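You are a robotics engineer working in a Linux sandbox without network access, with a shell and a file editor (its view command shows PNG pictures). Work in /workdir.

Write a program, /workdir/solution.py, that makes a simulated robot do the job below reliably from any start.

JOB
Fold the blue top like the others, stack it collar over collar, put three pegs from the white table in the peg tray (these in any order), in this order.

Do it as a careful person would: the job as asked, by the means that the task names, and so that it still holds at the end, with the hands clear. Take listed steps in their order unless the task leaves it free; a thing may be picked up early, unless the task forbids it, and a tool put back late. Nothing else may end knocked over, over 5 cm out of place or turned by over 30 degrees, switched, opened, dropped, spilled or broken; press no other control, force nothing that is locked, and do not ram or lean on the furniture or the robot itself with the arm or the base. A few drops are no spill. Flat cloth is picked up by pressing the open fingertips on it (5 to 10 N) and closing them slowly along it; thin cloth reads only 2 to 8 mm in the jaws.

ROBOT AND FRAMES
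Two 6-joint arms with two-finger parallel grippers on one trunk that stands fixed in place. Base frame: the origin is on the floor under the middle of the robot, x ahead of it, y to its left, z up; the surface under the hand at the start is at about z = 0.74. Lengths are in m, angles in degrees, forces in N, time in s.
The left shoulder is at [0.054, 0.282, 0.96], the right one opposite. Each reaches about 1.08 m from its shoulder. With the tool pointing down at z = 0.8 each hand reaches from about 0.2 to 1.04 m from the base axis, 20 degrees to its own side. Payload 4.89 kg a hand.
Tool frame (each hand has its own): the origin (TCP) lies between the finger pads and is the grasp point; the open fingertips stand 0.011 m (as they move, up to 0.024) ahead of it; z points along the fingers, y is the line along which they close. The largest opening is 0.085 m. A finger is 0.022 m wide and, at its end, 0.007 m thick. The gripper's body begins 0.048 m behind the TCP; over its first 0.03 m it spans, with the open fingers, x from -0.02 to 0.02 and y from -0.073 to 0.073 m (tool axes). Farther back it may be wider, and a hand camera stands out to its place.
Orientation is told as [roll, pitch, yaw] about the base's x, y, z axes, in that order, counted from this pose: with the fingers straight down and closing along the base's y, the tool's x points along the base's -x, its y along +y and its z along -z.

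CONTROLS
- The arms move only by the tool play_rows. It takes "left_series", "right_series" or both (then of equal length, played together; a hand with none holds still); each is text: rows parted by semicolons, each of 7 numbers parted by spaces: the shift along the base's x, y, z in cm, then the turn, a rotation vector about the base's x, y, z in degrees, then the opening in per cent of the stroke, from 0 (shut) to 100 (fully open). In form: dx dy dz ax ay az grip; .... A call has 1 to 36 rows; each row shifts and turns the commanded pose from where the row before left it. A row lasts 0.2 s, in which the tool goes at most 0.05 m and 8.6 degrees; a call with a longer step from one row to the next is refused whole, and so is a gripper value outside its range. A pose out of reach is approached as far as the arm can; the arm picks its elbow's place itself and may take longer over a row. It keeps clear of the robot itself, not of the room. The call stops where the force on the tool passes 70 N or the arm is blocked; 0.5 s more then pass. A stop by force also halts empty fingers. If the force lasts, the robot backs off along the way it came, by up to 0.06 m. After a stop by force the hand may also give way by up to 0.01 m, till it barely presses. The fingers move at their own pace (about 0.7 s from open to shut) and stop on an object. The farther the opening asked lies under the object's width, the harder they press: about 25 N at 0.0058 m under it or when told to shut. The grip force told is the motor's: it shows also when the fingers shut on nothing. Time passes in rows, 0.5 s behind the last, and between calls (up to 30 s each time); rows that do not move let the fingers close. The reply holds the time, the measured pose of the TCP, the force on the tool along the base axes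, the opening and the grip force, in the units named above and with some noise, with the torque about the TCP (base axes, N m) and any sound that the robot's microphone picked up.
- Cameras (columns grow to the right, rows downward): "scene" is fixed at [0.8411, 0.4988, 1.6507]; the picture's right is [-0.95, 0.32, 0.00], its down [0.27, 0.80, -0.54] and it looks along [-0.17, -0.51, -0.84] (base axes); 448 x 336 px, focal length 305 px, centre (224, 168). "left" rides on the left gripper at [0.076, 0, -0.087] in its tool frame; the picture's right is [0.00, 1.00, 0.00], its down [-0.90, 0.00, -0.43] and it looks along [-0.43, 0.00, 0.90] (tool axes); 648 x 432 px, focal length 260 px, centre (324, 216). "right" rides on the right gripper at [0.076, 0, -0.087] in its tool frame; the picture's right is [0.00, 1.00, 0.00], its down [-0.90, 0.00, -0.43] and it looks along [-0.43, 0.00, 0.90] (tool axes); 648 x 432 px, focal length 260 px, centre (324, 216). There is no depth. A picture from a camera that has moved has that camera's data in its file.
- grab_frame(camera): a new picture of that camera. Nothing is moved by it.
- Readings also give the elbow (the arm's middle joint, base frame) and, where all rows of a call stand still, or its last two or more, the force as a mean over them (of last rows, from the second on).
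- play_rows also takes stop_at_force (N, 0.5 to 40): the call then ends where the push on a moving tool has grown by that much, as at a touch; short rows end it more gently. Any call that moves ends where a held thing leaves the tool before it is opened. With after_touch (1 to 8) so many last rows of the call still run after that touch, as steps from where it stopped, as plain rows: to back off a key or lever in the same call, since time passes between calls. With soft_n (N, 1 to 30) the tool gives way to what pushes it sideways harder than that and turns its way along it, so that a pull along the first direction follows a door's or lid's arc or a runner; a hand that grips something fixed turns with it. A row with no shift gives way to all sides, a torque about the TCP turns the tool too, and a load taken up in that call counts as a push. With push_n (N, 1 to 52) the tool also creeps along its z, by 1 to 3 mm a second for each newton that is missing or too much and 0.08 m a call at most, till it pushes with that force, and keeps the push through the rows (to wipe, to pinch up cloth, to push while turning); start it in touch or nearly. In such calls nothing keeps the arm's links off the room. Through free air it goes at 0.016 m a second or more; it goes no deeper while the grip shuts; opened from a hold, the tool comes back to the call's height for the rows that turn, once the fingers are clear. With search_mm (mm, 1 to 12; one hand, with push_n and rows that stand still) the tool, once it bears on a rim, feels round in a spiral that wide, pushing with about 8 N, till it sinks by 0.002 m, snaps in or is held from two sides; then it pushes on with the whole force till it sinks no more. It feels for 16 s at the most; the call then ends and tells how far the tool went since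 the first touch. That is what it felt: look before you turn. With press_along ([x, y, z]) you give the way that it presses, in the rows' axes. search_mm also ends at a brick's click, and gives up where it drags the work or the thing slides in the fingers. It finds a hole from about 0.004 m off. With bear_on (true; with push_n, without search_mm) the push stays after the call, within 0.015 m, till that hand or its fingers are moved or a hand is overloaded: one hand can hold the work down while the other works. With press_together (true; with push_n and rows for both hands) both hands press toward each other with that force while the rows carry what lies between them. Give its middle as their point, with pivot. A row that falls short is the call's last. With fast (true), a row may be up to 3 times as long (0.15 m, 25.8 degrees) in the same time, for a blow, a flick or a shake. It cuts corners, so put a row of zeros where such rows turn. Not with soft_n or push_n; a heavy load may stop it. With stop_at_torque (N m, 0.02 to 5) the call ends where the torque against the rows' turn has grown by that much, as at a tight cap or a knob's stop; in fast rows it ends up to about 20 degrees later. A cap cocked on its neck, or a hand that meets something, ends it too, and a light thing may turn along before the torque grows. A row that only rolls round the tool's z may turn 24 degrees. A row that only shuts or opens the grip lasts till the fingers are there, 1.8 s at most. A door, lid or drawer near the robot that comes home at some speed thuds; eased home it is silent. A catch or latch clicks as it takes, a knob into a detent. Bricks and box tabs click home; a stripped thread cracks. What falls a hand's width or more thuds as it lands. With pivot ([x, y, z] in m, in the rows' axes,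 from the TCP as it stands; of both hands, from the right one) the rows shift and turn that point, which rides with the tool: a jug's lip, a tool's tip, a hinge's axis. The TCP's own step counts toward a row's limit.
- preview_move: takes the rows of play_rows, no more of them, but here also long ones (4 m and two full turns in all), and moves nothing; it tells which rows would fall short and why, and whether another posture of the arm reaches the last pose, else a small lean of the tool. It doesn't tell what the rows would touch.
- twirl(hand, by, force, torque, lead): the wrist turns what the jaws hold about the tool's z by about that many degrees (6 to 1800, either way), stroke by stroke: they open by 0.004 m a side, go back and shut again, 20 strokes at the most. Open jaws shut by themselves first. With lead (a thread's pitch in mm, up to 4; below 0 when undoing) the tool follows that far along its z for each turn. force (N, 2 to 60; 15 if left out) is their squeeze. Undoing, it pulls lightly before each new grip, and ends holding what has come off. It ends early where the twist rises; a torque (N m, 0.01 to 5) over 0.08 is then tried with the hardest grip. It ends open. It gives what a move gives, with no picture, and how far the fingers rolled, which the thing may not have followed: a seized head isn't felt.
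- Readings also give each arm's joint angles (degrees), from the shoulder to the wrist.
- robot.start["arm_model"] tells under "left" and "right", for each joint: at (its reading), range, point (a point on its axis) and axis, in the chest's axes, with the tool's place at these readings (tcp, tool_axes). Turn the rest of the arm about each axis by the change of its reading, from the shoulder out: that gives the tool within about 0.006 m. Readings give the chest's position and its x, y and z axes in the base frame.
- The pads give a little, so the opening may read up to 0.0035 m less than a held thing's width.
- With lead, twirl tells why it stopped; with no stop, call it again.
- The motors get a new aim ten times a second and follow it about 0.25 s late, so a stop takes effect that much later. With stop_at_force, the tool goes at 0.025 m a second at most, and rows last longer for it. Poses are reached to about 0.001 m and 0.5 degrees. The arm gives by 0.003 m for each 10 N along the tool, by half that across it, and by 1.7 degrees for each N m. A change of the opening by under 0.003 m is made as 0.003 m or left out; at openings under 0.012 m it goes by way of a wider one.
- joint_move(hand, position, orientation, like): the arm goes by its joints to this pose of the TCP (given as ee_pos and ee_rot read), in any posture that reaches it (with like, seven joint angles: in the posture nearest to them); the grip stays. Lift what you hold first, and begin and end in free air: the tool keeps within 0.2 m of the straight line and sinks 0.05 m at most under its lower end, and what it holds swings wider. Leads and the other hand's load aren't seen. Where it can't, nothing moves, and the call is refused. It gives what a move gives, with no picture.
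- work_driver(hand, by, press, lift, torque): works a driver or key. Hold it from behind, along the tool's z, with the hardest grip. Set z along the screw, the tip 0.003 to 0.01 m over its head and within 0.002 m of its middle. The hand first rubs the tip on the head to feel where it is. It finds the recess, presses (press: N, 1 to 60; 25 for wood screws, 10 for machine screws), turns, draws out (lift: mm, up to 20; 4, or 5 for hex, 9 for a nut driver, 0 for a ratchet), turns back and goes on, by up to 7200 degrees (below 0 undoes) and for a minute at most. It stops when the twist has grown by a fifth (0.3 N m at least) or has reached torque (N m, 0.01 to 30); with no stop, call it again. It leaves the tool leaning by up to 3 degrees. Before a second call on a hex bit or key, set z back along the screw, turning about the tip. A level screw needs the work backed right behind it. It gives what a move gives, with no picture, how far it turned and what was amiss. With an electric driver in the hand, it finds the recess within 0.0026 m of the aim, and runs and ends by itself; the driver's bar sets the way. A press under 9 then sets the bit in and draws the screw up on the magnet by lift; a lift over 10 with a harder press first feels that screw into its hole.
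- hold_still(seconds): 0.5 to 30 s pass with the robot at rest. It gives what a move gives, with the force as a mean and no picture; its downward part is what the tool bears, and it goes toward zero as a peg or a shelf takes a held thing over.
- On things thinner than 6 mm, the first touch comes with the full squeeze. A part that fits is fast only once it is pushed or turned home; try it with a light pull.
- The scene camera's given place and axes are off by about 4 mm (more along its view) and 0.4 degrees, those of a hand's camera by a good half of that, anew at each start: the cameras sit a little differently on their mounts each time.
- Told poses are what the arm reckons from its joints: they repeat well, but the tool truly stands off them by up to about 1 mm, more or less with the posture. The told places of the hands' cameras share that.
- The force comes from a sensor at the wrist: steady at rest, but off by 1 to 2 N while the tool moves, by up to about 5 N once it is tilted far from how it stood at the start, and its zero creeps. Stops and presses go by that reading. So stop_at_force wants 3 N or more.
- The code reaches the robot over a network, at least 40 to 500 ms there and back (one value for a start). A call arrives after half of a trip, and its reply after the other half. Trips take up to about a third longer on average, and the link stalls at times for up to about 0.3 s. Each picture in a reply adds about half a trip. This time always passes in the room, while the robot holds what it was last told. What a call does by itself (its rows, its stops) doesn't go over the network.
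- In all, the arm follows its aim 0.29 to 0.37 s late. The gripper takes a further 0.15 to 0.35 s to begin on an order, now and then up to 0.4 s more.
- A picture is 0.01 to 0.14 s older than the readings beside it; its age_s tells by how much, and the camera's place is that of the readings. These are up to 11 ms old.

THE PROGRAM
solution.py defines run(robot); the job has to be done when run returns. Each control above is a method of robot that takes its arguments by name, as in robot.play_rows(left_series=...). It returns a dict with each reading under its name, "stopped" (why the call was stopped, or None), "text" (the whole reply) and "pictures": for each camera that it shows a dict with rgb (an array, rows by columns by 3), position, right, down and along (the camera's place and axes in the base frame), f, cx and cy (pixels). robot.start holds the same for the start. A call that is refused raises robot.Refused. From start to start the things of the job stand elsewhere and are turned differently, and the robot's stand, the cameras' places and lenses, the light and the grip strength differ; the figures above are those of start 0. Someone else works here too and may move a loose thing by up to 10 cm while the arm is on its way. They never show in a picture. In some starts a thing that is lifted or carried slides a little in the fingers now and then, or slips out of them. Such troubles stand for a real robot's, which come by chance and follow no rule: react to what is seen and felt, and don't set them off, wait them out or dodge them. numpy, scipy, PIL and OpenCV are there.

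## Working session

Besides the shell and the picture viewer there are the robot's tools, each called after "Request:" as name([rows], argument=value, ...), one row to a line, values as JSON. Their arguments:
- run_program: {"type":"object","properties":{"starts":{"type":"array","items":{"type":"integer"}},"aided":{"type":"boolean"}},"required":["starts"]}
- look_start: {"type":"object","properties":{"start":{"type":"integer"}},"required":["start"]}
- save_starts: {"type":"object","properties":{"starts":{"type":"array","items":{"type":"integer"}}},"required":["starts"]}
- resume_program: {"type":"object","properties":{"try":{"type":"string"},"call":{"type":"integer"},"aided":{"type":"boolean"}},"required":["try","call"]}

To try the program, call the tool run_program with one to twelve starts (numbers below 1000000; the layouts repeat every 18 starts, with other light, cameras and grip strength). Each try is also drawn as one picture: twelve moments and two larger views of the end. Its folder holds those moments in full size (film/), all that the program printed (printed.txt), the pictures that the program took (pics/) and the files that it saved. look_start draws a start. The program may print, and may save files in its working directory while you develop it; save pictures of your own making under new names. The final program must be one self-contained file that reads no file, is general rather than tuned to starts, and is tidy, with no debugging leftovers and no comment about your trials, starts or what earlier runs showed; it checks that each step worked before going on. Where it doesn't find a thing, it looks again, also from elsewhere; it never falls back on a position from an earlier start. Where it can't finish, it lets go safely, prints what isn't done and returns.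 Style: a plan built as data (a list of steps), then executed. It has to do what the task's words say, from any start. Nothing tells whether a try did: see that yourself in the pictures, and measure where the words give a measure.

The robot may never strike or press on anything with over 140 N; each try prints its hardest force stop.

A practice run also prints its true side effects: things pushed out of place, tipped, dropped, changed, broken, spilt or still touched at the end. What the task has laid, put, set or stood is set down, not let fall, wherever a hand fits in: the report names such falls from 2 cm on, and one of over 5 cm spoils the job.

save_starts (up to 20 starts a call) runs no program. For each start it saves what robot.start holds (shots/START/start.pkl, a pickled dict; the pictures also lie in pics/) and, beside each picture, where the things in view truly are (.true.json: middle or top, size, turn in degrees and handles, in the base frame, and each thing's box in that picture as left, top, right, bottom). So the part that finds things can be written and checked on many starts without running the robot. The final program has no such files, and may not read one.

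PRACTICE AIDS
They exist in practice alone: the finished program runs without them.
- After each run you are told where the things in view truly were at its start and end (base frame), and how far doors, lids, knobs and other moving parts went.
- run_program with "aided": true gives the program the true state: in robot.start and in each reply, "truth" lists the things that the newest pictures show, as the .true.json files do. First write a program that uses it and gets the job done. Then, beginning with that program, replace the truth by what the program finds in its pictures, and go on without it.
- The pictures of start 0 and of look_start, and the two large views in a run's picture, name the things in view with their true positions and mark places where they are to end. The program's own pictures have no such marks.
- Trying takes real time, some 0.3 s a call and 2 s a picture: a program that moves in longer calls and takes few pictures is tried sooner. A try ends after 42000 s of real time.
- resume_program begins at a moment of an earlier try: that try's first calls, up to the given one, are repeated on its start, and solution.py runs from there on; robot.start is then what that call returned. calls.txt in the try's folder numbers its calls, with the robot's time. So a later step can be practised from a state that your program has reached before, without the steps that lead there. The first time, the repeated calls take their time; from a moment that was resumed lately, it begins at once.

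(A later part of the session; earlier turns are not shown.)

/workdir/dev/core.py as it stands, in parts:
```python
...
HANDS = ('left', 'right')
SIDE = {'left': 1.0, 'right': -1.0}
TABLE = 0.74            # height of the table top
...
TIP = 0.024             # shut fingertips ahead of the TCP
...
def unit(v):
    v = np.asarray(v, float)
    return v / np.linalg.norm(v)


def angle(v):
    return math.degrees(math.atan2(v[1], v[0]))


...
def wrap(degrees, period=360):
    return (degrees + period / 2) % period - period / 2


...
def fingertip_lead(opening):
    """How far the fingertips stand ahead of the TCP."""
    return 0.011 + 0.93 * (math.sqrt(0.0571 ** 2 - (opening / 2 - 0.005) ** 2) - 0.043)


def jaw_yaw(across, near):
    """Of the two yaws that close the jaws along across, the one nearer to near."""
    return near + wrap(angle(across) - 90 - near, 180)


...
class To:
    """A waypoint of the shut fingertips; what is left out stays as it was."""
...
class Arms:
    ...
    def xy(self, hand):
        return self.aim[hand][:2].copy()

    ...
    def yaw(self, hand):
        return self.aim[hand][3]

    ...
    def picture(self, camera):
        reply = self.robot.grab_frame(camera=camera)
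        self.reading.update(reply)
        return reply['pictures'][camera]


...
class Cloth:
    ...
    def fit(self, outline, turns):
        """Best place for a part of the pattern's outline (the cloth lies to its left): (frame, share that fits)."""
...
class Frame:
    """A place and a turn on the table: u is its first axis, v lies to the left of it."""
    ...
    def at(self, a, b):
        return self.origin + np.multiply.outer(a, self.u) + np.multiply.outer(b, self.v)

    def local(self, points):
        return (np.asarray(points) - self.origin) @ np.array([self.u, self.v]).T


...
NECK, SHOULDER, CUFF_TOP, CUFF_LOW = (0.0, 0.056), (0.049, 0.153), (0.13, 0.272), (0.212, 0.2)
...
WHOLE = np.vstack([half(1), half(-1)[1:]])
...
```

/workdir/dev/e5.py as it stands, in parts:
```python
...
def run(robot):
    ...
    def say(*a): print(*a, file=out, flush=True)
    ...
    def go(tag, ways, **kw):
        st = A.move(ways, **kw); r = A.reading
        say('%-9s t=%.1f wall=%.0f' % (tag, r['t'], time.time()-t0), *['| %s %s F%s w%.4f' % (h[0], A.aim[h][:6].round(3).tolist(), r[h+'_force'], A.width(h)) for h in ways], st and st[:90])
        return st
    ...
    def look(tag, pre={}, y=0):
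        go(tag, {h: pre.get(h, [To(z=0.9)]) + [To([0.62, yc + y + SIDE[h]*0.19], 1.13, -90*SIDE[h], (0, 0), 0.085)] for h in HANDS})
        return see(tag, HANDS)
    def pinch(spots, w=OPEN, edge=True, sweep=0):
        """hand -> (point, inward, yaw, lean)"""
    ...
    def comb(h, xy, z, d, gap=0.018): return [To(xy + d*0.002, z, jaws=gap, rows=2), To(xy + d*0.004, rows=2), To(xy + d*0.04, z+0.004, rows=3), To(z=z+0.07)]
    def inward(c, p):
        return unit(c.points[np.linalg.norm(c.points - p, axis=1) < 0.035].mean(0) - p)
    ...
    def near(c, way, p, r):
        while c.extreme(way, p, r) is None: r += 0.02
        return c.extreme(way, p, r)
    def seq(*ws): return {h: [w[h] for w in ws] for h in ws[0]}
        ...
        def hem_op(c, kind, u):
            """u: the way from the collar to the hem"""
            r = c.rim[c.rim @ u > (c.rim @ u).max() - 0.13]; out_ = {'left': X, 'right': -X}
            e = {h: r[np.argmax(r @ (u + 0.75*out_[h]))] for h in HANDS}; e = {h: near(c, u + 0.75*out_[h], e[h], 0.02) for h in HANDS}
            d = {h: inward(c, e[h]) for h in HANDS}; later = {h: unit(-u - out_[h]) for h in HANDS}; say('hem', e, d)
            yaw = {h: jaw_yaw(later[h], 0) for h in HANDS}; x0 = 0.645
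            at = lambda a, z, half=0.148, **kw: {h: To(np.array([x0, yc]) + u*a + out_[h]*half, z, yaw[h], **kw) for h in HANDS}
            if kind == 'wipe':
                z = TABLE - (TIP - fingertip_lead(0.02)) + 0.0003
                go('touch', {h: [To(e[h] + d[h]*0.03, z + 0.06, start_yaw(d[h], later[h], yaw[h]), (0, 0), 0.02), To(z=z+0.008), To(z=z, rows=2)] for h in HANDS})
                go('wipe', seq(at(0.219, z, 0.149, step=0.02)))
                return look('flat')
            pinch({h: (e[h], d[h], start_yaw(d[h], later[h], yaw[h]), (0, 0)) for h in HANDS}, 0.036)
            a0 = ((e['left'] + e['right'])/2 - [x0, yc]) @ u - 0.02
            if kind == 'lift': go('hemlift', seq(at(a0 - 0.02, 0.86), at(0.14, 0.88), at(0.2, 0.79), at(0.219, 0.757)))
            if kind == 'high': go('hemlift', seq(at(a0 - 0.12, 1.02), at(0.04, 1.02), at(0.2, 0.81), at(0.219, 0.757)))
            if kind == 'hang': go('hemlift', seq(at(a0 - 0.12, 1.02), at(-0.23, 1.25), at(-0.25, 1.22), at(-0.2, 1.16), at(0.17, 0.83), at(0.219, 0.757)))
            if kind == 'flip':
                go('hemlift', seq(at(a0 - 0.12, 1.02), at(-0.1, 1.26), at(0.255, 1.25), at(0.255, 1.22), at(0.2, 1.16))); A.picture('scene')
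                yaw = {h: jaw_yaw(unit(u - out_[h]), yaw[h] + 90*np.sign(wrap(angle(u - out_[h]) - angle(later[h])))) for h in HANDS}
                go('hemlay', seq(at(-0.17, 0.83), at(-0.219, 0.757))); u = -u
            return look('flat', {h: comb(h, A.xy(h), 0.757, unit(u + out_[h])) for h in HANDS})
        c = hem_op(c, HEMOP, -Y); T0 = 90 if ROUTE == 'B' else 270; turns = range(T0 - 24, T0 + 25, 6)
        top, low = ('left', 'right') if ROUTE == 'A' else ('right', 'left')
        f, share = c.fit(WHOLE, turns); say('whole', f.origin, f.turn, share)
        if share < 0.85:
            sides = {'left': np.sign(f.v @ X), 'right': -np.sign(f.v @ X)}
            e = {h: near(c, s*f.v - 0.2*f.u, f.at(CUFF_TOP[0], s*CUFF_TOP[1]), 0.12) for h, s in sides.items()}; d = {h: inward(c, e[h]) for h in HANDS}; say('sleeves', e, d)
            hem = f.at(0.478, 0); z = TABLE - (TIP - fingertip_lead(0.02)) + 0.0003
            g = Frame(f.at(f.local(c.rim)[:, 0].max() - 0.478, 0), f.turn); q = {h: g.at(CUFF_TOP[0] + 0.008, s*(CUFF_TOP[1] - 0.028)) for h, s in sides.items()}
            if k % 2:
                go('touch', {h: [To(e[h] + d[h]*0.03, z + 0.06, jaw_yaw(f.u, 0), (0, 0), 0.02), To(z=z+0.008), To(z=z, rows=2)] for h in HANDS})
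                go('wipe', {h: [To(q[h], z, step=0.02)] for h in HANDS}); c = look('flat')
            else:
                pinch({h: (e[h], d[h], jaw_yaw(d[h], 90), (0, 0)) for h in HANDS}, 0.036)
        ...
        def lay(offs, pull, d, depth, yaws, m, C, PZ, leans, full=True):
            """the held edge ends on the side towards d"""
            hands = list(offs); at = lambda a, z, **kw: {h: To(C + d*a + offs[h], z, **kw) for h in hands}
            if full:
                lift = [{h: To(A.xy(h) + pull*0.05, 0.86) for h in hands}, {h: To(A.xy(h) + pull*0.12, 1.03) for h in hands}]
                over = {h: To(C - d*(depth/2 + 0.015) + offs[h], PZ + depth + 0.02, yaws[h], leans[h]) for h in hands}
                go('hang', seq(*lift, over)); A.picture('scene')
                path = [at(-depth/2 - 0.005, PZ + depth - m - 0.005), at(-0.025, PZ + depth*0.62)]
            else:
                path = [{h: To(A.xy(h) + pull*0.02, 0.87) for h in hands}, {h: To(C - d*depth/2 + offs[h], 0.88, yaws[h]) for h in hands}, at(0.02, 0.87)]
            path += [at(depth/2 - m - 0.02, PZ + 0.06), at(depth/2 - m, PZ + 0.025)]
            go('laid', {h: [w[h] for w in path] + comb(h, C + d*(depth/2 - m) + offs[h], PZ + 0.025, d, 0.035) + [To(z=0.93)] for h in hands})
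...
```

```bash
cd /workdir; python3 - <<'E'
s=open('dev/e5.py').read()
a=s.index("            sides = {'left': np.sign(f.v @ X)"); b=s.index("            f, share = c.fit(WHOLE, turns); say('whole', f.origin, f.turn, share)\n        M =")
s=s[:a]+'''            z = TABLE - (TIP - fingertip_lead(0.02)) + 0.0003; h = top; pre = {}
            g = Frame(f.at(f.local(c.rim)[:, 0].max() - 0.478, 0), f.turn)
            for s in (1, -1):
                e = near(c, s*f.v - 0.2*f.u, f.at(CUFF_TOP[0], s*CUFF_TOP[1]), 0.12); d = inward(c, e); q = g.at(CUFF_TOP[0] + 0.008, s*(CUFF_TOP[1] - 0.028))
                off = np.linalg.norm(e - g.at(CUFF_TOP[0], s*CUFF_TOP[1])); say('sleeve', e, d, off)
                if off < 0.025: continue
                if k % 2:
                    go('touch', {h: [To(e + d*0.03, z + 0.06, jaw_yaw(f.u, 0), (0, 0), 0.02), To(z=z+0.008), To(z=z, rows=2)]})
                    go('wipe', {h: [To(q, z, step=0.02), To(z=0.85)]})
                else:
                    pinch({h: (e, d, jaw_yaw(d, -90*SIDE[h]), (0, 0))}, 0.036)
                    go('spread', {h: [To(z=0.80), To(q, 0.79, jaw_yaw(f.v, A.yaw(h))), To(z=0.757)] + comb(h, q, 0.757, s*f.v)})
            c = look('flat', {h: [To(z=1.0)] for h in HANDS})
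'''+s[b:]
s=s.replace("""                yaw = {h: jaw_yaw(unit(u - out_[h]), yaw[h] + 90*np.sign(wrap(angle(u - out_[h]) - angle(later[h])))) for h in HANDS}
                go('hemlay', seq(at(-0.17, 0.83), at(-0.219, 0.757))); u = -u
""","""                yaw = {h: 0 for h in HANDS}
                go('hemlay', seq(at(-0.17, 0.83), at(-0.219, 0.757))); u = -u; out_ = {h: 0*X for h in HANDS}
""")
s=s.replace("""                go('hang', seq(*lift, over)); A.picture('scene')
""","""                if len(hands) == 2:
                    mid = (A.xy('left') + A.xy('right'))/2; o = unit(unit(A.xy('left') - mid) + unit(offs['left']))*np.linalg.norm(offs['left'])
                    lift.append({h: To((mid + pull*0.12 + C - d*depth/2)/2 + o*SIDE[h], 1.03, (A.yaw(h) + yaws[h])/2, -unit(o)*SIDE[h]*LEAN[h]) for h in hands})
                go('hang', seq(*lift, over)); A.picture('scene')
""")
open('dev/e5.py','w').write(s)
E
cat dev/core.py dev/e5.py > solution.py; python3 /tmp/m.py; cut -c1-200 /tmp/mk/log19.txt | tail -42
```

```text
done 0
1 t 212
done 1
19 t 217
done 2
37 t 210
done 3
55 t 226
done 4
73 t 212
done 5
91 t 201
done 6
109 t 227
done 7
127 t 224
done 8
145 t 220
done 9
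163 t 215
done 10
181 t 222
   BAD call 34 {'near': (np.float64(0.017), 'upper', 'cam', 14, array([0.79, 0.32, 1.24]), array([0.49, 0.31, 1.24]))}
done 11
199 t 225
sleeve [0.434 0.226] [ 0.91620498 -0.40070991] 0.06575986269464534
touch     t=137.0 wall=4 | l [0.461, 0.214, 0.74, 0.029, 0.0, 0.0] F[0.0, 0.0, 0.0] w0.0200 None
wipe      t=139.0 wall=4 | l [0.401, 0.194, 0.85, 0.029, 0.0, 0.0] F[0.0, 0.0, 0.0] w0.0200 None
flat      t=142.6 wall=4 | l [0.62, 0.26, 1.13, -90.0, 0.0, 0.0] F[0.0, 0.0, 0.0] w0.0850 | r [0.62, -0.12, 1.13, 90.0, 0.0, 0.0] F[0.0, 0.0, 0.0] w0.0850 None
flat area 0.176 moon 0 ([[0.503, 0.312, 0.746], [0.591, 0.413, 0.746], [0.559, 0.414, 0.75], [0.461, 0.372, 0.745]], [0.557, 0.488, 0.748], 0.21, 0.826)
whole [0.64496873 0.31000008] 270.0000551779732 1.0
edges {'left': array([0.374, 0.18 ]), 'right': array([ 0.47400001, -0.148     ])}
press     t=145.8 wall=5 | l [0.382, 0.18, 0.739, -90.0, 0.0, 0.0] F[0.0, 0.0, 0.0] w0.0320 | r [0.482, -0.148, 0.739, 90.0, 0.0, 0.0] F[0.0, 0.0, 0.0] w0.0320 None
pinched   t=148.4 wall=5 | l [0.382, 0.18, 0.754, -90.0, 0.0, 0.0] F[0.0, 0.0, 0.0] w0.0030 | r [0.482, -0.148, 0.754, 90.0, 0.0, 0.0] F[0.0, 0.0, 0.0] w0.0030 None
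fold left 0.1409688540587621 [0.382      0.18000001] [0.67193771 0.18000029]
fold right 0.04096916415682123 [ 0.48200001 -0.14799999] [ 0.57193833 -0.14799991]
fold      t=154.8 wall=5 | l [0.62, 0.26, 1.13, -90.0, 0.0, 0.0] F[0.0, 0.0, 0.0] w0.0850 | r [0.62, -0.12, 1.13, 90.0, 0.0, 0.0] F[0.0, 0.0, 0.0] w0.0850 None
fold area 0.136 moon 0 ([[0.503, 0.312, 0.746], [0.591, 0.413, 0.746], [0.559, 0.414, 0.75], [0.461, 0.372, 0.745]], [0.557, 0.488, 0.748], 0.21, 0.826)
other [0.64616602 0.30992539] 270.0280175160272 1.0
edge [-0.00021738 -0.10430084]
edges {'left': array([0.916, 0.18 ]), 'right': array([ 0.81600293, -0.14799902])}
press     t=158.2 wall=5 | l [0.908, 0.18, 0.739, -89.972, 0.0, 0.0] F[0.0, 0.0, 0.0] w0.0320 | r [0.808, -0.148, 0.739, 90.028, 0.0, 0.0] F[0.0, 0.0, 0.0] w0.0320 None
pinched   t=160.8 wall=5 | l [0.908, 0.18, 0.754, -89.972, 0.0, 0.0] F[0.0, 0.0, 0.0] w0.0030 | r [0.808, -0.148, 0.754, 90.028, 0.0, 0.0] F[0.0, 0.0, 0.0] w0.0030 None
fold left 0.13909952761914476 [0.908      0.17999609] [0.62180098 0.17985614]
fold right 0.039013371648901486 [ 0.80800293 -0.14800293] [ 0.7219762 -0.148045 ]
fold      t=167.2 wall=5 | l [0.62, 0.26, 1.13, -90.0, 0.0, 0.0] F[0.0, 0.0, 0.0] w0.0850 | r [0.62, -0.12, 1.13, 90.0, 0.0, 0.0] F[0.0, 0.0, 0.0] w0.0850 None
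fold area 0.097 moon 0 ([[0.503, 0.312, 0.746], [0.591, 0.413, 0.746], [0.559, 0.414, 0.75], [0.461, 0.372, 0.745]], [0.557, 0.488, 0.748], 0.21, 0.826)
strip [0.645 0.067] -90.00000000000001 0.478 0.20612244897959203
press     t=171.0 wall=6 | l [0.725, -0.158, 0.738, 0.0, -0.0, 0.0] F[0.0, 0.0, 0.0] w0.0360 | r [0.573, -0.158, 0.742, 0.0, 20.0, -0.0] F[0.0, 0.0, 0.0] w0.0360 None
pinched   t=173.6 wall=6 | l [0.725, -0.158, 0.754, 0.0, -0.0, 0.0] F[0.0, 0.0, 0.0] w0.0030 | r [0.573, -0.158, 0.758, 0.0, 20.0, -0.0] F[0.0, 0.0, 0.0] w0.0030 None
half      t=181.2 wall=6 | l [0.62, 0.32, 1.13, -90.0, 0.0, 0.0] F[0.0, 0.0, 0.0] w0.0850 | r [0.62, -0.06, 1.13, 90.0, 0.0, 0.0] F[0.0, 0.0, 0.0] w0.0850 None
half area 0.052 moon 0 ([[0.503, 0.312, 0.746], [0.591, 0.413, 0.746], [0.559, 0.414, 0.75], [0.461, 0.372, 0.745]], [0.557, 0.488, 0.748], 0.21, 0.826)
bundle [0.645 0.189] 90.0 [0.24285714 0.21020408] 1.0120360936607633
press     t=185.0 wall=6 | l [0.725, 0.085, 0.736, 0.0, -0.0, 0.0] F[0.0, 0.0, 0.0] w0.0500 | r [0.573, 0.085, 0.74, 0.0, 20.0, -0.0] F[0.0, 0.0, 0.0] w0.0500 None
pinched   t=187.6 wall=7 | l [0.725, 0.085, 0.754, 0.0, -0.0, 0.0] F[0.0, 0.0, 0.0] w0.0030 | r [0.573, 0.085, 0.758, 0.0, 20.0, -0.0] F[0.0, 0.0, 0.0] w0.0030 None
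hang      t=191.6 wall=7 | l [0.836, 0.006, 1.003, 69.0, 6.605, -2.317] F[0.0, 0.0, 0.0] w0.0030 | r [0.779, -0.144, 1.003, 69.0, 7.167, 18.672] F[0.0, 0.0, 0.0] w0.0030 None
laid      t=196.4 wall=7 | l [0.592, 0.1, 0.93, 69.0, -0.0, -0.0] F[0.0, 0.0, 0.0] w0.0350 | r [0.534, -0.05, 0.93, 69.0, 7.167, 18.672] F[0.0, 0.0, 0.0] w0.0350 None
turned    t=201.2 wall=7 | l [0.62, 0.21, 1.13, -90.0, 0.0, 0.0] F[0.0, 0.0, 0.0] w0.0850 | r [0.62, -0.17, 1.13, 90.0, 0.0, 0.0] F[0.0, 0.0, 0.0] w0.0850 None
turned area 0.052 moon 0 ([[0.503, 0.312, 0.746], [0.591, 0.413, 0.746], [0.559, 0.414, 0.75], [0.461, 0.372, 0.745]], [0.557, 0.488, 0.748], 0.21, 0.826)
bundle [ 0.68006701 -0.02002579] -21.037494645469835 [0.24308008 0.21304311] 1.0002599699316863
aside     t=203.0 wall=7 | l [0.55, 0.45, 1.1, -90.0, 0.0, 0.0] F[0.0, 0.0, 0.0] w0.0850 None
press     t=207.2 wall=7 | r [0.648, -0.104, 0.736, -21.037, 0.0, 0.0] F[0.0, 0.0, 0.0] w0.0500 None
pinched   t=209.8 wall=7 | r [0.648, -0.104, 0.754, -21.037, 0.0, 0.0] F[0.0, 0.0, 0.0] w0.0030 None
laid      t=215.2 wall=7 | r [0.68, -0.483, 0.93, -21.0, 0.0, 0.0] F[0.0, 0.0, 0.0] w0.0350 None
end       t=217.0 wall=7 | l [0.55, 0.2, 1.1, -90.0, 0.0, 0.0] F[0.0, 0.0, 0.0] w0.0850 | r [0.692, -0.369, 1.08, -21.0, 0.0, 0.0] F[0.0, 0.0, 0.0] w0.0850 None
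end area 0.043 moon 0 ([[0.503, 0.312, 0.746], [0.591, 0.413, 0.746], [0.559, 0.414, 0.75], [0.461, 0.372, 0.745]], [0.557, 0.488, 0.748], 0.21, 0.826)
final [-1.17458606e-02 -9.56960878e-05] 21.0 [0.21428571 0.19616327] 1.0171527257594568 [([0.72, -0.38, 0.771], -111.0), ([0.715, -0.385, 0.75], -113.0)]
```

Request:
run_program(starts=[1,19,37,55,73,91,109,127,145,163,181,199], aided=true)

```text
start 1: the program ran to its end; ended at 282 s after 80 calls; force stops 0; side effects: none; picture: runs/010_start1/film.png
truly, at the start (base frame, m): blue pyjama top middle [0.548, 0.42, 0.771], its own corners (two of the hem, then the upper outer ends) [[0.503, 0.312, 0.746], [0.591, 0.413, 0.746], [0.559, 0.414, 0.75], [0.461, 0.372, 0.745]], the middle of its top edge [0.557, 0.488, 0.748], 21% lying open; peg middle [0.732, -0.132, 0.748], turned 78.0 degrees; peg middle [0.518, -0.043, 0.748], turned -86.0 degrees; peg middle [0.459, -0.184, 0.748], turned -156.0 degrees; folded pyjama top middle [0.72, -0.38, 0.771], turned -111.0 degrees; folded pyjama top middle [0.715, -0.385, 0.75], turned -113.0 degrees; wash basket middle [0.548, 0.42, 0.767], turned 4.0 degrees; peg tray middle [0.45, -0.461, 0.76], turned 56.0 degrees
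truly, at the end (base frame, m): blue pyjama top middle [0.731, -0.385, 0.802], its own corners (two of the hem, then the upper outer ends) [[0.866, -0.307, 0.768], [0.785, -0.506, 0.779], [0.717, -0.353, 0.803], [0.722, -0.375, 0.787]], the middle of its top edge [0.789, -0.427, 0.783], 26% lying open; peg middle [0.469, -0.438, 0.752], turned 57.0 degrees; peg middle [0.433, -0.486, 0.752], turned -122.0 degrees; peg middle [0.449, -0.461, 0.752], turned -124.0 degrees; folded pyjama top middle [0.72, -0.38, 0.771], turned -111.0 degrees; folded pyjama top middle [0.715, -0.385, 0.75], turned -113.0 degrees; peg tray middle [0.45, -0.461, 0.76], turned 56.0 degrees
done 0

start 19: the program ran to its end; ended at 291 s after 87 calls; force stops 0; side effects: none; picture: runs/010_start19/film.png
truly, at the start (base frame, m): blue pyjama top middle [0.548, 0.42, 0.771], its own corners (two of the hem, then the upper outer ends) [[0.503, 0.312, 0.746], [0.591, 0.413, 0.746], [0.559, 0.414, 0.75], [0.461, 0.372, 0.745]], the middle of its top edge [0.557, 0.488, 0.748], 21% lying open; peg middle [0.732, -0.132, 0.748], turned 78.0 degrees; pot top [0.45, -0.461, 0.744], turned 56.0 degrees; peg middle [0.518, -0.043, 0.748], turned -86.0 degrees; peg middle [0.459, -0.184, 0.748], turned -156.0 degrees; folded pyjama top middle [0.72, -0.38, 0.771], turned -111.0 degrees; folded pyjama top middle [0.715, -0.385, 0.75], turned -113.0 degrees; peg tray middle [0.45, -0.461, 0.76], turned 56.0 degrees; wash basket middle [0.548, 0.42, 0.767], turned 4.0 degrees
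truly, at the end (base frame, m): blue pyjama top middle [0.711, -0.319, 0.783], its own corners (two of the hem, then the upper outer ends) [[0.555, -0.213, 0.742], [0.712, -0.317, 0.783], [0.719, -0.362, 0.794], [0.822, -0.13, 0.747]], the middle of its top edge [0.819, -0.306, 0.783], 40% lying open; peg middle [0.467, -0.438, 0.752], turned 58.0 degrees; pot top [0.45, -0.461, 0.744], turned 56.0 degrees; peg middle [0.432, -0.486, 0.752], turned -121.0 degrees; peg middle [0.449, -0.462, 0.752], turned -124.0 degrees; folded pyjama top middle [0.72, -0.38, 0.771], turned -110.0 degrees; folded pyjama top middle [0.715, -0.385, 0.75], turned -113.0 degrees; peg tray middle [0.45, -0.461, 0.76], turned 56.0 degrees
done 1

start 37: the program ran to its end; ended at 289 s after 81 calls; force stops 0; side effects: none; picture: runs/010_start37/film.png
truly, at the start (base frame, m): blue pyjama top middle [0.548, 0.42, 0.771], its own corners (two of the hem, then the upper outer ends) [[0.503, 0.312, 0.746], [0.591, 0.413, 0.746], [0.559, 0.414, 0.75], [0.461, 0.372, 0.745]], the middle of its top edge [0.557, 0.488, 0.748], 21% lying open; peg middle [0.732, -0.132, 0.748], turned 78.0 degrees; pot top [0.45, -0.461, 0.744], turned 56.0 degrees; peg middle [0.518, -0.043, 0.748], turned -86.0 degrees; peg middle [0.459, -0.184, 0.748], turned -156.0 degrees; wash basket middle [0.548, 0.42, 0.767], turned 4.0 degrees; folded pyjama top middle [0.72, -0.38, 0.771], turned -111.0 degrees; folded pyjama top middle [0.715, -0.385, 0.75], turned -113.0 degrees; peg tray middle [0.45, -0.461, 0.76], turned 56.0 degrees
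truly, at the end (base frame, m): blue pyjama top middle [0.721, -0.268, 0.779], its own corners (two of the hem, then the upper outer ends) [[0.8, -0.257, 0.759], [0.74, -0.457, 0.785], [0.726, -0.233, 0.759], [0.748, -0.21, 0.78]], the middle of its top edge [0.693, -0.085, 0.742], 28% lying open; peg middle [0.468, -0.437, 0.752], turned 59.0 degrees; pot top [0.45, -0.461, 0.744], turned 56.0 degrees; peg middle [0.433, -0.486, 0.752], turned -122.0 degrees; peg middle [0.449, -0.461, 0.752], turned -124.0 degrees; folded pyjama top middle [0.72, -0.38, 0.771], turned -111.0 degrees; folded pyjama top middle [0.715, -0.385, 0.75], turned -113.0 degrees; peg tray middle [0.45, -0.461, 0.76], turned 56.0 degrees
done 2

start 55: the program ran to its end; ended at 304 s after 85 calls; force stops 0; side effects: none; picture: runs/010_start55/film.png
truly, at the start (base frame, m): blue pyjama top middle [0.548, 0.42, 0.771], its own corners (two of the hem, then the upper outer ends) [[0.503, 0.312, 0.746], [0.591, 0.413, 0.746], [0.559, 0.414, 0.75], [0.461, 0.372, 0.745]], the middle of its top edge [0.557, 0.488, 0.748], 21% lying open; peg middle [0.732, -0.132, 0.748], turned 78.0 degrees; pot top [0.45, -0.461, 0.744], turned 56.0 degrees; peg middle [0.518, -0.043, 0.748], turned -86.0 degrees; peg middle [0.459, -0.184, 0.748], turned -156.0 degrees; folded pyjama top middle [0.72, -0.38, 0.771], turned -111.0 degrees; folded pyjama top middle [0.715, -0.385, 0.75], turned -113.0 degrees; wash basket middle [0.548, 0.42, 0.767], turned 4.0 degrees; peg tray middle [0.45, -0.461, 0.76], turned 56.0 degrees
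truly, at the end (base frame, m): blue pyjama top middle [0.727, -0.385, 0.801], its own corners (two of the hem, then the upper outer ends) [[0.844, -0.375, 0.782], [0.781, -0.413, 0.788], [0.806, -0.389, 0.807], [0.722, -0.382, 0.792]], the middle of its top edge [0.814, -0.468, 0.796], 24% lying open; peg middle [0.467, -0.437, 0.752], turned 58.0 degrees; pot top [0.45, -0.461, 0.744], turned 56.0 degrees; peg middle [0.429, -0.484, 0.752], turned -123.0 degrees; peg middle [0.448, -0.46, 0.752], turned -124.0 degrees; folded pyjama top middle [0.72, -0.38, 0.771], turned -111.0 degrees; folded pyjama top middle [0.715, -0.385, 0.75], turned -113.0 degrees; peg tray middle [0.45, -0.461, 0.76], turned 56.0 degrees
done 3

start 73: the program ran to its end; ended at 285 s after 77 calls; force stops 0; side effects: none; picture: runs/010_start73/film.png
truly, at the start (base frame, m): blue pyjama top middle [0.548, 0.42, 0.771], its own corners (two of the hem, then the upper outer ends) [[0.503, 0.312, 0.746], [0.591, 0.413, 0.746], [0.559, 0.414, 0.75], [0.461, 0.372, 0.745]], the middle of its top edge [0.557, 0.488, 0.748], 21% lying open; peg middle [0.732, -0.132, 0.748], turned 78.0 degrees; pot top [0.45, -0.461, 0.744], turned 56.0 degrees; peg middle [0.518, -0.043, 0.748], turned -86.0 degrees; peg middle [0.459, -0.184, 0.748], turned -156.0 degrees; wash basket middle [0.548, 0.42, 0.767], turned 4.0 degrees; folded pyjama top middle [0.72, -0.38, 0.771], turned -111.0 degrees; folded pyjama top middle [0.715, -0.385, 0.75], turned -113.0 degrees; peg tray middle [0.45, -0.461, 0.76], turned 56.0 degrees
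truly, at the end (base frame, m): blue pyjama top middle [0.719, -0.374, 0.8], its own corners (two of the hem, then the upper outer ends) [[0.829, -0.32, 0.784], [0.739, -0.477, 0.785], [0.764, -0.346, 0.802], [0.715, -0.387, 0.787]], the middle of its top edge [0.82, -0.41, 0.792], 25% lying open; peg middle [0.467, -0.436, 0.752], turned 59.0 degrees; pot top [0.45, -0.461, 0.744], turned 56.0 degrees; peg middle [0.433, -0.486, 0.752], turned -122.0 degrees; peg middle [0.448, -0.46, 0.752], turned -124.0 degrees; folded pyjama top middle [0.72, -0.38, 0.771], turned -111.0 degrees; folded pyjama top middle [0.715, -0.385, 0.75], turned -113.0 degrees; peg tray middle [0.45, -0.461, 0.76], turned 56.0 degrees
done 4

start 91: the program ran to its end; ended at 280 s after 76 calls; force stops 0; side effects: none; picture: runs/010_start91/film.png
truly, at the start (base frame, m): blue pyjama top middle [0.548, 0.42, 0.771], its own corners (two of the hem, then the upper outer ends) [[0.503, 0.312, 0.746], [0.591, 0.413, 0.746], [0.559, 0.414, 0.75], [0.461, 0.372, 0.745]], the middle of its top edge [0.557, 0.488, 0.748], 21% lying open; peg middle [0.732, -0.132, 0.748], turned 78.0 degrees; pot top [0.45, -0.461, 0.744], turned 56.0 degrees; peg middle [0.518, -0.043, 0.748], turned -86.0 degrees; peg middle [0.459, -0.184, 0.748], turned -156.0 degrees; folded pyjama top middle [0.72, -0.38, 0.771], turned -111.0 degrees; folded pyjama top middle [0.715, -0.385, 0.75], turned -113.0 degrees; wash basket middle [0.548, 0.42, 0.767], turned 4.0 degrees; peg tray middle [0.45, -0.461, 0.76], turned 56.0 degrees
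truly, at the end (base frame, m): blue pyjama top middle [0.681, -0.376, 0.8], its own corners (two of the hem, then the upper outer ends) [[0.748, -0.408, 0.786], [0.799, -0.369, 0.787], [0.66, -0.4, 0.806], [0.675, -0.361, 0.824]], the middle of its top edge [0.763, -0.409, 0.793], 24% lying open; peg middle [0.467, -0.437, 0.752], turned 58.0 degrees; pot top [0.45, -0.461, 0.744], turned 56.0 degrees; peg middle [0.433, -0.486, 0.752], turned -121.0 degrees; peg middle [0.448, -0.461, 0.752], turned -124.0 degrees; folded pyjama top middle [0.72, -0.38, 0.771], turned -111.0 degrees; folded pyjama top middle [0.715, -0.385, 0.75], turned -113.0 degrees; peg tray middle [0.45, -0.461, 0.76], turned 56.0 degrees
done 5

start 109: the program ran to its end; ended at 296 s after 87 calls; force stops 0; side effects: none; picture: runs/010_start109/film.png
truly, at the start (base frame, m): blue pyjama top middle [0.548, 0.42, 0.771], its own corners (two of the hem, then the upper outer ends) [[0.503, 0.312, 0.746], [0.591, 0.413, 0.746], [0.559, 0.414, 0.75], [0.461, 0.372, 0.745]], the middle of its top edge [0.557, 0.488, 0.748], 21% lying open; peg middle [0.732, -0.132, 0.748], turned 78.0 degrees; pot top [0.45, -0.461, 0.744], turned 56.0 degrees; peg middle [0.518, -0.043, 0.748], turned -86.0 degrees; peg middle [0.459, -0.184, 0.748], turned -156.0 degrees; folded pyjama top middle [0.72, -0.38, 0.771], turned -111.0 degrees; folded pyjama top middle [0.715, -0.385, 0.75], turned -113.0 degrees; peg tray middle [0.45, -0.461, 0.76], turned 56.0 degrees; wash basket middle [0.548, 0.42, 0.767], turned 4.0 degrees
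truly, at the end (base frame, m): blue pyjama top middle [0.714, -0.365, 0.788], its own corners (two of the hem, then the upper outer ends) [[0.832, -0.271, 0.752], [0.753, -0.465, 0.785], [0.748, -0.356, 0.8], [0.753, -0.389, 0.786]], the middle of its top edge [0.839, -0.39, 0.783], 31% lying open; peg middle [0.468, -0.437, 0.752], turned 58.0 degrees; pot top [0.45, -0.461, 0.744], turned 56.0 degrees; peg middle [0.431, -0.485, 0.752], turned -121.0 degrees; peg middle [0.45, -0.461, 0.752], turned -124.0 degrees; folded pyjama top middle [0.716, -0.404, 0.771], turned -106.0 degrees; folded pyjama top middle [0.715, -0.389, 0.75], turned -112.0 degrees; peg tray middle [0.45, -0.461, 0.76], turned 56.0 degrees
done 6

start 127: the program ran to its end; ended at 291 s after 85 calls; force stops 0; side effects: none; picture: runs/010_start127/film.png
truly, at the start (base frame, m): blue pyjama top middle [0.548, 0.42, 0.771], its own corners (two of the hem, then the upper outer ends) [[0.503, 0.312, 0.746], [0.591, 0.413, 0.746], [0.559, 0.414, 0.75], [0.461, 0.372, 0.745]], the middle of its top edge [0.557, 0.488, 0.748], 21% lying open; peg middle [0.732, -0.132, 0.748], turned 78.0 degrees; peg middle [0.518, -0.043, 0.748], turned -86.0 degrees; peg middle [0.459, -0.184, 0.748], turned -156.0 degrees; folded pyjama top middle [0.72, -0.38, 0.771], turned -111.0 degrees; folded pyjama top middle [0.715, -0.385, 0.75], turned -113.0 degrees; wash basket middle [0.548, 0.42, 0.767], turned 4.0 degrees; peg tray middle [0.45, -0.461, 0.76], turned 56.0 degrees
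truly, at the end (base frame, m): blue pyjama top middle [0.732, -0.349, 0.784], its own corners (two of the hem, then the upper outer ends) [[0.869, -0.314, 0.744], [0.707, -0.489, 0.772], [0.771, -0.353, 0.789], [0.782, -0.221, 0.741]], the middle of its top edge [0.786, -0.393, 0.783], 33% lying open; peg middle [0.467, -0.437, 0.752], turned 59.0 degrees; pot top [0.45, -0.461, 0.744], turned 56.0 degrees; peg middle [0.433, -0.486, 0.752], turned -122.0 degrees; peg middle [0.449, -0.461, 0.752], turned -124.0 degrees; folded pyjama top middle [0.72, -0.38, 0.771], turned -111.0 degrees; folded pyjama top middle [0.715, -0.385, 0.75], turned -113.0 degrees; peg tray middle [0.45, -0.461, 0.76], turned 56.0 degrees
done 7

start 145: the program ran to its end; ended at 303 s after 79 calls; force stops 0; side effects: pj top is still touched; picture: runs/010_start145/film.png
truly, at the start (base frame, m): blue pyjama top middle [0.548, 0.42, 0.771], its own corners (two of the hem, then the upper outer ends) [[0.503, 0.312, 0.746], [0.591, 0.413, 0.746], [0.559, 0.414, 0.75], [0.461, 0.372, 0.745]], the middle of its top edge [0.557, 0.488, 0.748], 21% lying open; peg middle [0.732, -0.132, 0.748], turned 78.0 degrees; pot top [0.45, -0.461, 0.744], turned 56.0 degrees; peg middle [0.518, -0.043, 0.748], turned -86.0 degrees; peg middle [0.459, -0.184, 0.748], turned -156.0 degrees; folded pyjama top middle [0.72, -0.38, 0.771], turned -111.0 degrees; folded pyjama top middle [0.715, -0.385, 0.75], turned -113.0 degrees; wash basket middle [0.548, 0.42, 0.767], turned 4.0 degrees; peg tray middle [0.45, -0.461, 0.76], turned 56.0 degrees
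truly, at the end (base frame, m): blue pyjama top middle [0.625, 0.164, 0.753], its own corners (two of the hem, then the upper outer ends) [[0.621, -0.089, 0.742], [0.654, 0.075, 0.75], [0.445, 0.292, 0.755], [0.692, 0.075, 0.741]], the middle of its top edge [0.685, 0.323, 0.744], 41% lying open; peg middle [0.467, -0.437, 0.752], turned 59.0 degrees; pot top [0.45, -0.461, 0.744], turned 56.0 degrees; peg middle [0.432, -0.486, 0.752], turned -122.0 degrees; peg middle [0.449, -0.461, 0.752], turned -124.0 degrees; wash basket middle [0.548, 0.569, 0.767], turned 4.0 degrees
failed 8

start 163: the program ran to its end; ended at 280 s after 83 calls; force stops 0; side effects: none; picture: runs/010_start163/film.png
truly, at the start (base frame, m): blue pyjama top middle [0.548, 0.42, 0.771], its own corners (two of the hem, then the upper outer ends) [[0.503, 0.312, 0.746], [0.591, 0.413, 0.746], [0.559, 0.414, 0.75], [0.461, 0.372, 0.745]], the middle of its top edge [0.557, 0.488, 0.748], 21% lying open; peg middle [0.732, -0.132, 0.748], turned 78.0 degrees; pot top [0.45, -0.461, 0.744], turned 56.0 degrees; peg middle [0.518, -0.043, 0.748], turned -86.0 degrees; peg middle [0.459, -0.184, 0.748], turned -156.0 degrees; wash basket middle [0.548, 0.42, 0.767], turned 4.0 degrees; folded pyjama top middle [0.72, -0.38, 0.771], turned -111.0 degrees; folded pyjama top middle [0.715, -0.385, 0.75], turned -113.0 degrees; peg tray middle [0.45, -0.461, 0.76], turned 56.0 degrees
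truly, at the end (base frame, m): blue pyjama top middle [0.743, -0.399, 0.801], its own corners (two of the hem, then the upper outer ends) [[0.79, -0.412, 0.783], [0.83, -0.479, 0.77], [0.831, -0.505, 0.792], [0.862, -0.341, 0.784]], the middle of its top edge [0.826, -0.418, 0.801], 25% lying open; peg middle [0.468, -0.437, 0.752], turned 59.0 degrees; pot top [0.45, -0.461, 0.744], turned 56.0 degrees; peg middle [0.432, -0.486, 0.752], turned -121.0 degrees; peg middle [0.45, -0.46, 0.752], turned -123.0 degrees; folded pyjama top middle [0.72, -0.38, 0.771], turned -111.0 degrees; folded pyjama top middle [0.715, -0.385, 0.75], turned -113.0 degrees; peg tray middle [0.45, -0.461, 0.76], turned 56.0 degrees
done 9

start 181: the program ran to its end; ended at 226 s after 67 calls; force stops 0; side effects: pj top is still touched; picture: runs/010_start181/film.png
truly, at the start (base frame, m): blue pyjama top middle [0.548, 0.42, 0.771], its own corners (two of the hem, then the upper outer ends) [[0.503, 0.312, 0.746], [0.591, 0.413, 0.746], [0.559, 0.414, 0.75], [0.461, 0.372, 0.745]], the middle of its top edge [0.557, 0.488, 0.748], 21% lying open; peg middle [0.732, -0.132, 0.748], turned 78.0 degrees; pot top [0.45, -0.461, 0.744], turned 56.0 degrees; peg middle [0.518, -0.043, 0.748], turned -86.0 degrees; peg middle [0.459, -0.184, 0.748], turned -156.0 degrees; folded pyjama top middle [0.72, -0.38, 0.771], turned -111.0 degrees; folded pyjama top middle [0.715, -0.385, 0.75], turned -113.0 degrees; wash basket middle [0.548, 0.42, 0.767], turned 4.0 degrees; peg tray middle [0.45, -0.461, 0.76], turned 56.0 degrees
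truly, at the end (base frame, m): blue pyjama top middle [0.598, 0.117, 0.747], its own corners (two of the hem, then the upper outer ends) [[0.548, -0.108, 0.742], [0.418, -0.047, 0.751], [0.439, 0.33, 0.76], [0.86, 0.063, 0.747]], the middle of its top edge [0.709, 0.291, 0.742], 77% lying open; peg middle [0.466, -0.437, 0.752], turned 58.0 degrees; pot top [0.45, -0.461, 0.744], turned 56.0 degrees; peg middle [0.432, -0.487, 0.752], turned -121.0 degrees; peg middle [0.448, -0.461, 0.752], turned -124.0 degrees; wash basket middle [0.548, 0.568, 0.767], turned 4.0 degrees; folded pyjama top middle [0.72, -0.38, 0.771], turned -111.0 degrees; folded pyjama top middle [0.715, -0.385, 0.75], turned -113.0 degrees
failed 10

start 199: the program ran to its end; ended at 299 s after 84 calls; force stops 0; side effects: none; picture: runs/010_start199/film.png
truly, at the start (base frame, m): blue pyjama top middle [0.548, 0.42, 0.771], its own corners (two of the hem, then the upper outer ends) [[0.503, 0.312, 0.746], [0.591, 0.413, 0.746], [0.559, 0.414, 0.75], [0.461, 0.372, 0.745]], the middle of its top edge [0.557, 0.488, 0.748], 21% lying open; peg middle [0.732, -0.132, 0.748], turned 78.0 degrees; pot top [0.45, -0.461, 0.744], turned 56.0 degrees; peg middle [0.518, -0.043, 0.748], turned -86.0 degrees; peg middle [0.459, -0.184, 0.748], turned -156.0 degrees; wash basket middle [0.548, 0.42, 0.767], turned 4.0 degrees; folded pyjama top middle [0.72, -0.38, 0.771], turned -111.0 degrees; folded pyjama top middle [0.715, -0.385, 0.75], turned -113.0 degrees; peg tray middle [0.45, -0.461, 0.76], turned 56.0 degrees
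truly, at the end (base frame, m): blue pyjama top middle [0.716, -0.367, 0.795], its own corners (two of the hem, then the upper outer ends) [[0.852, -0.3, 0.793], [0.667, -0.221, 0.765], [0.759, -0.363, 0.795], [0.7, -0.34, 0.791]], the middle of its top edge [0.743, -0.272, 0.763], 28% lying open; peg middle [0.47, -0.439, 0.752], turned 58.0 degrees; pot top [0.45, -0.461, 0.744], turned 56.0 degrees; peg middle [0.433, -0.486, 0.752], turned -121.0 degrees; peg middle [0.448, -0.461, 0.752], turned -124.0 degrees; folded pyjama top middle [0.72, -0.38, 0.771], turned -111.0 degrees; folded pyjama top middle [0.715, -0.385, 0.75], turned -113.0 degrees; peg tray middle [0.45, -0.461, 0.76], turned 56.0 degrees
done 11
```

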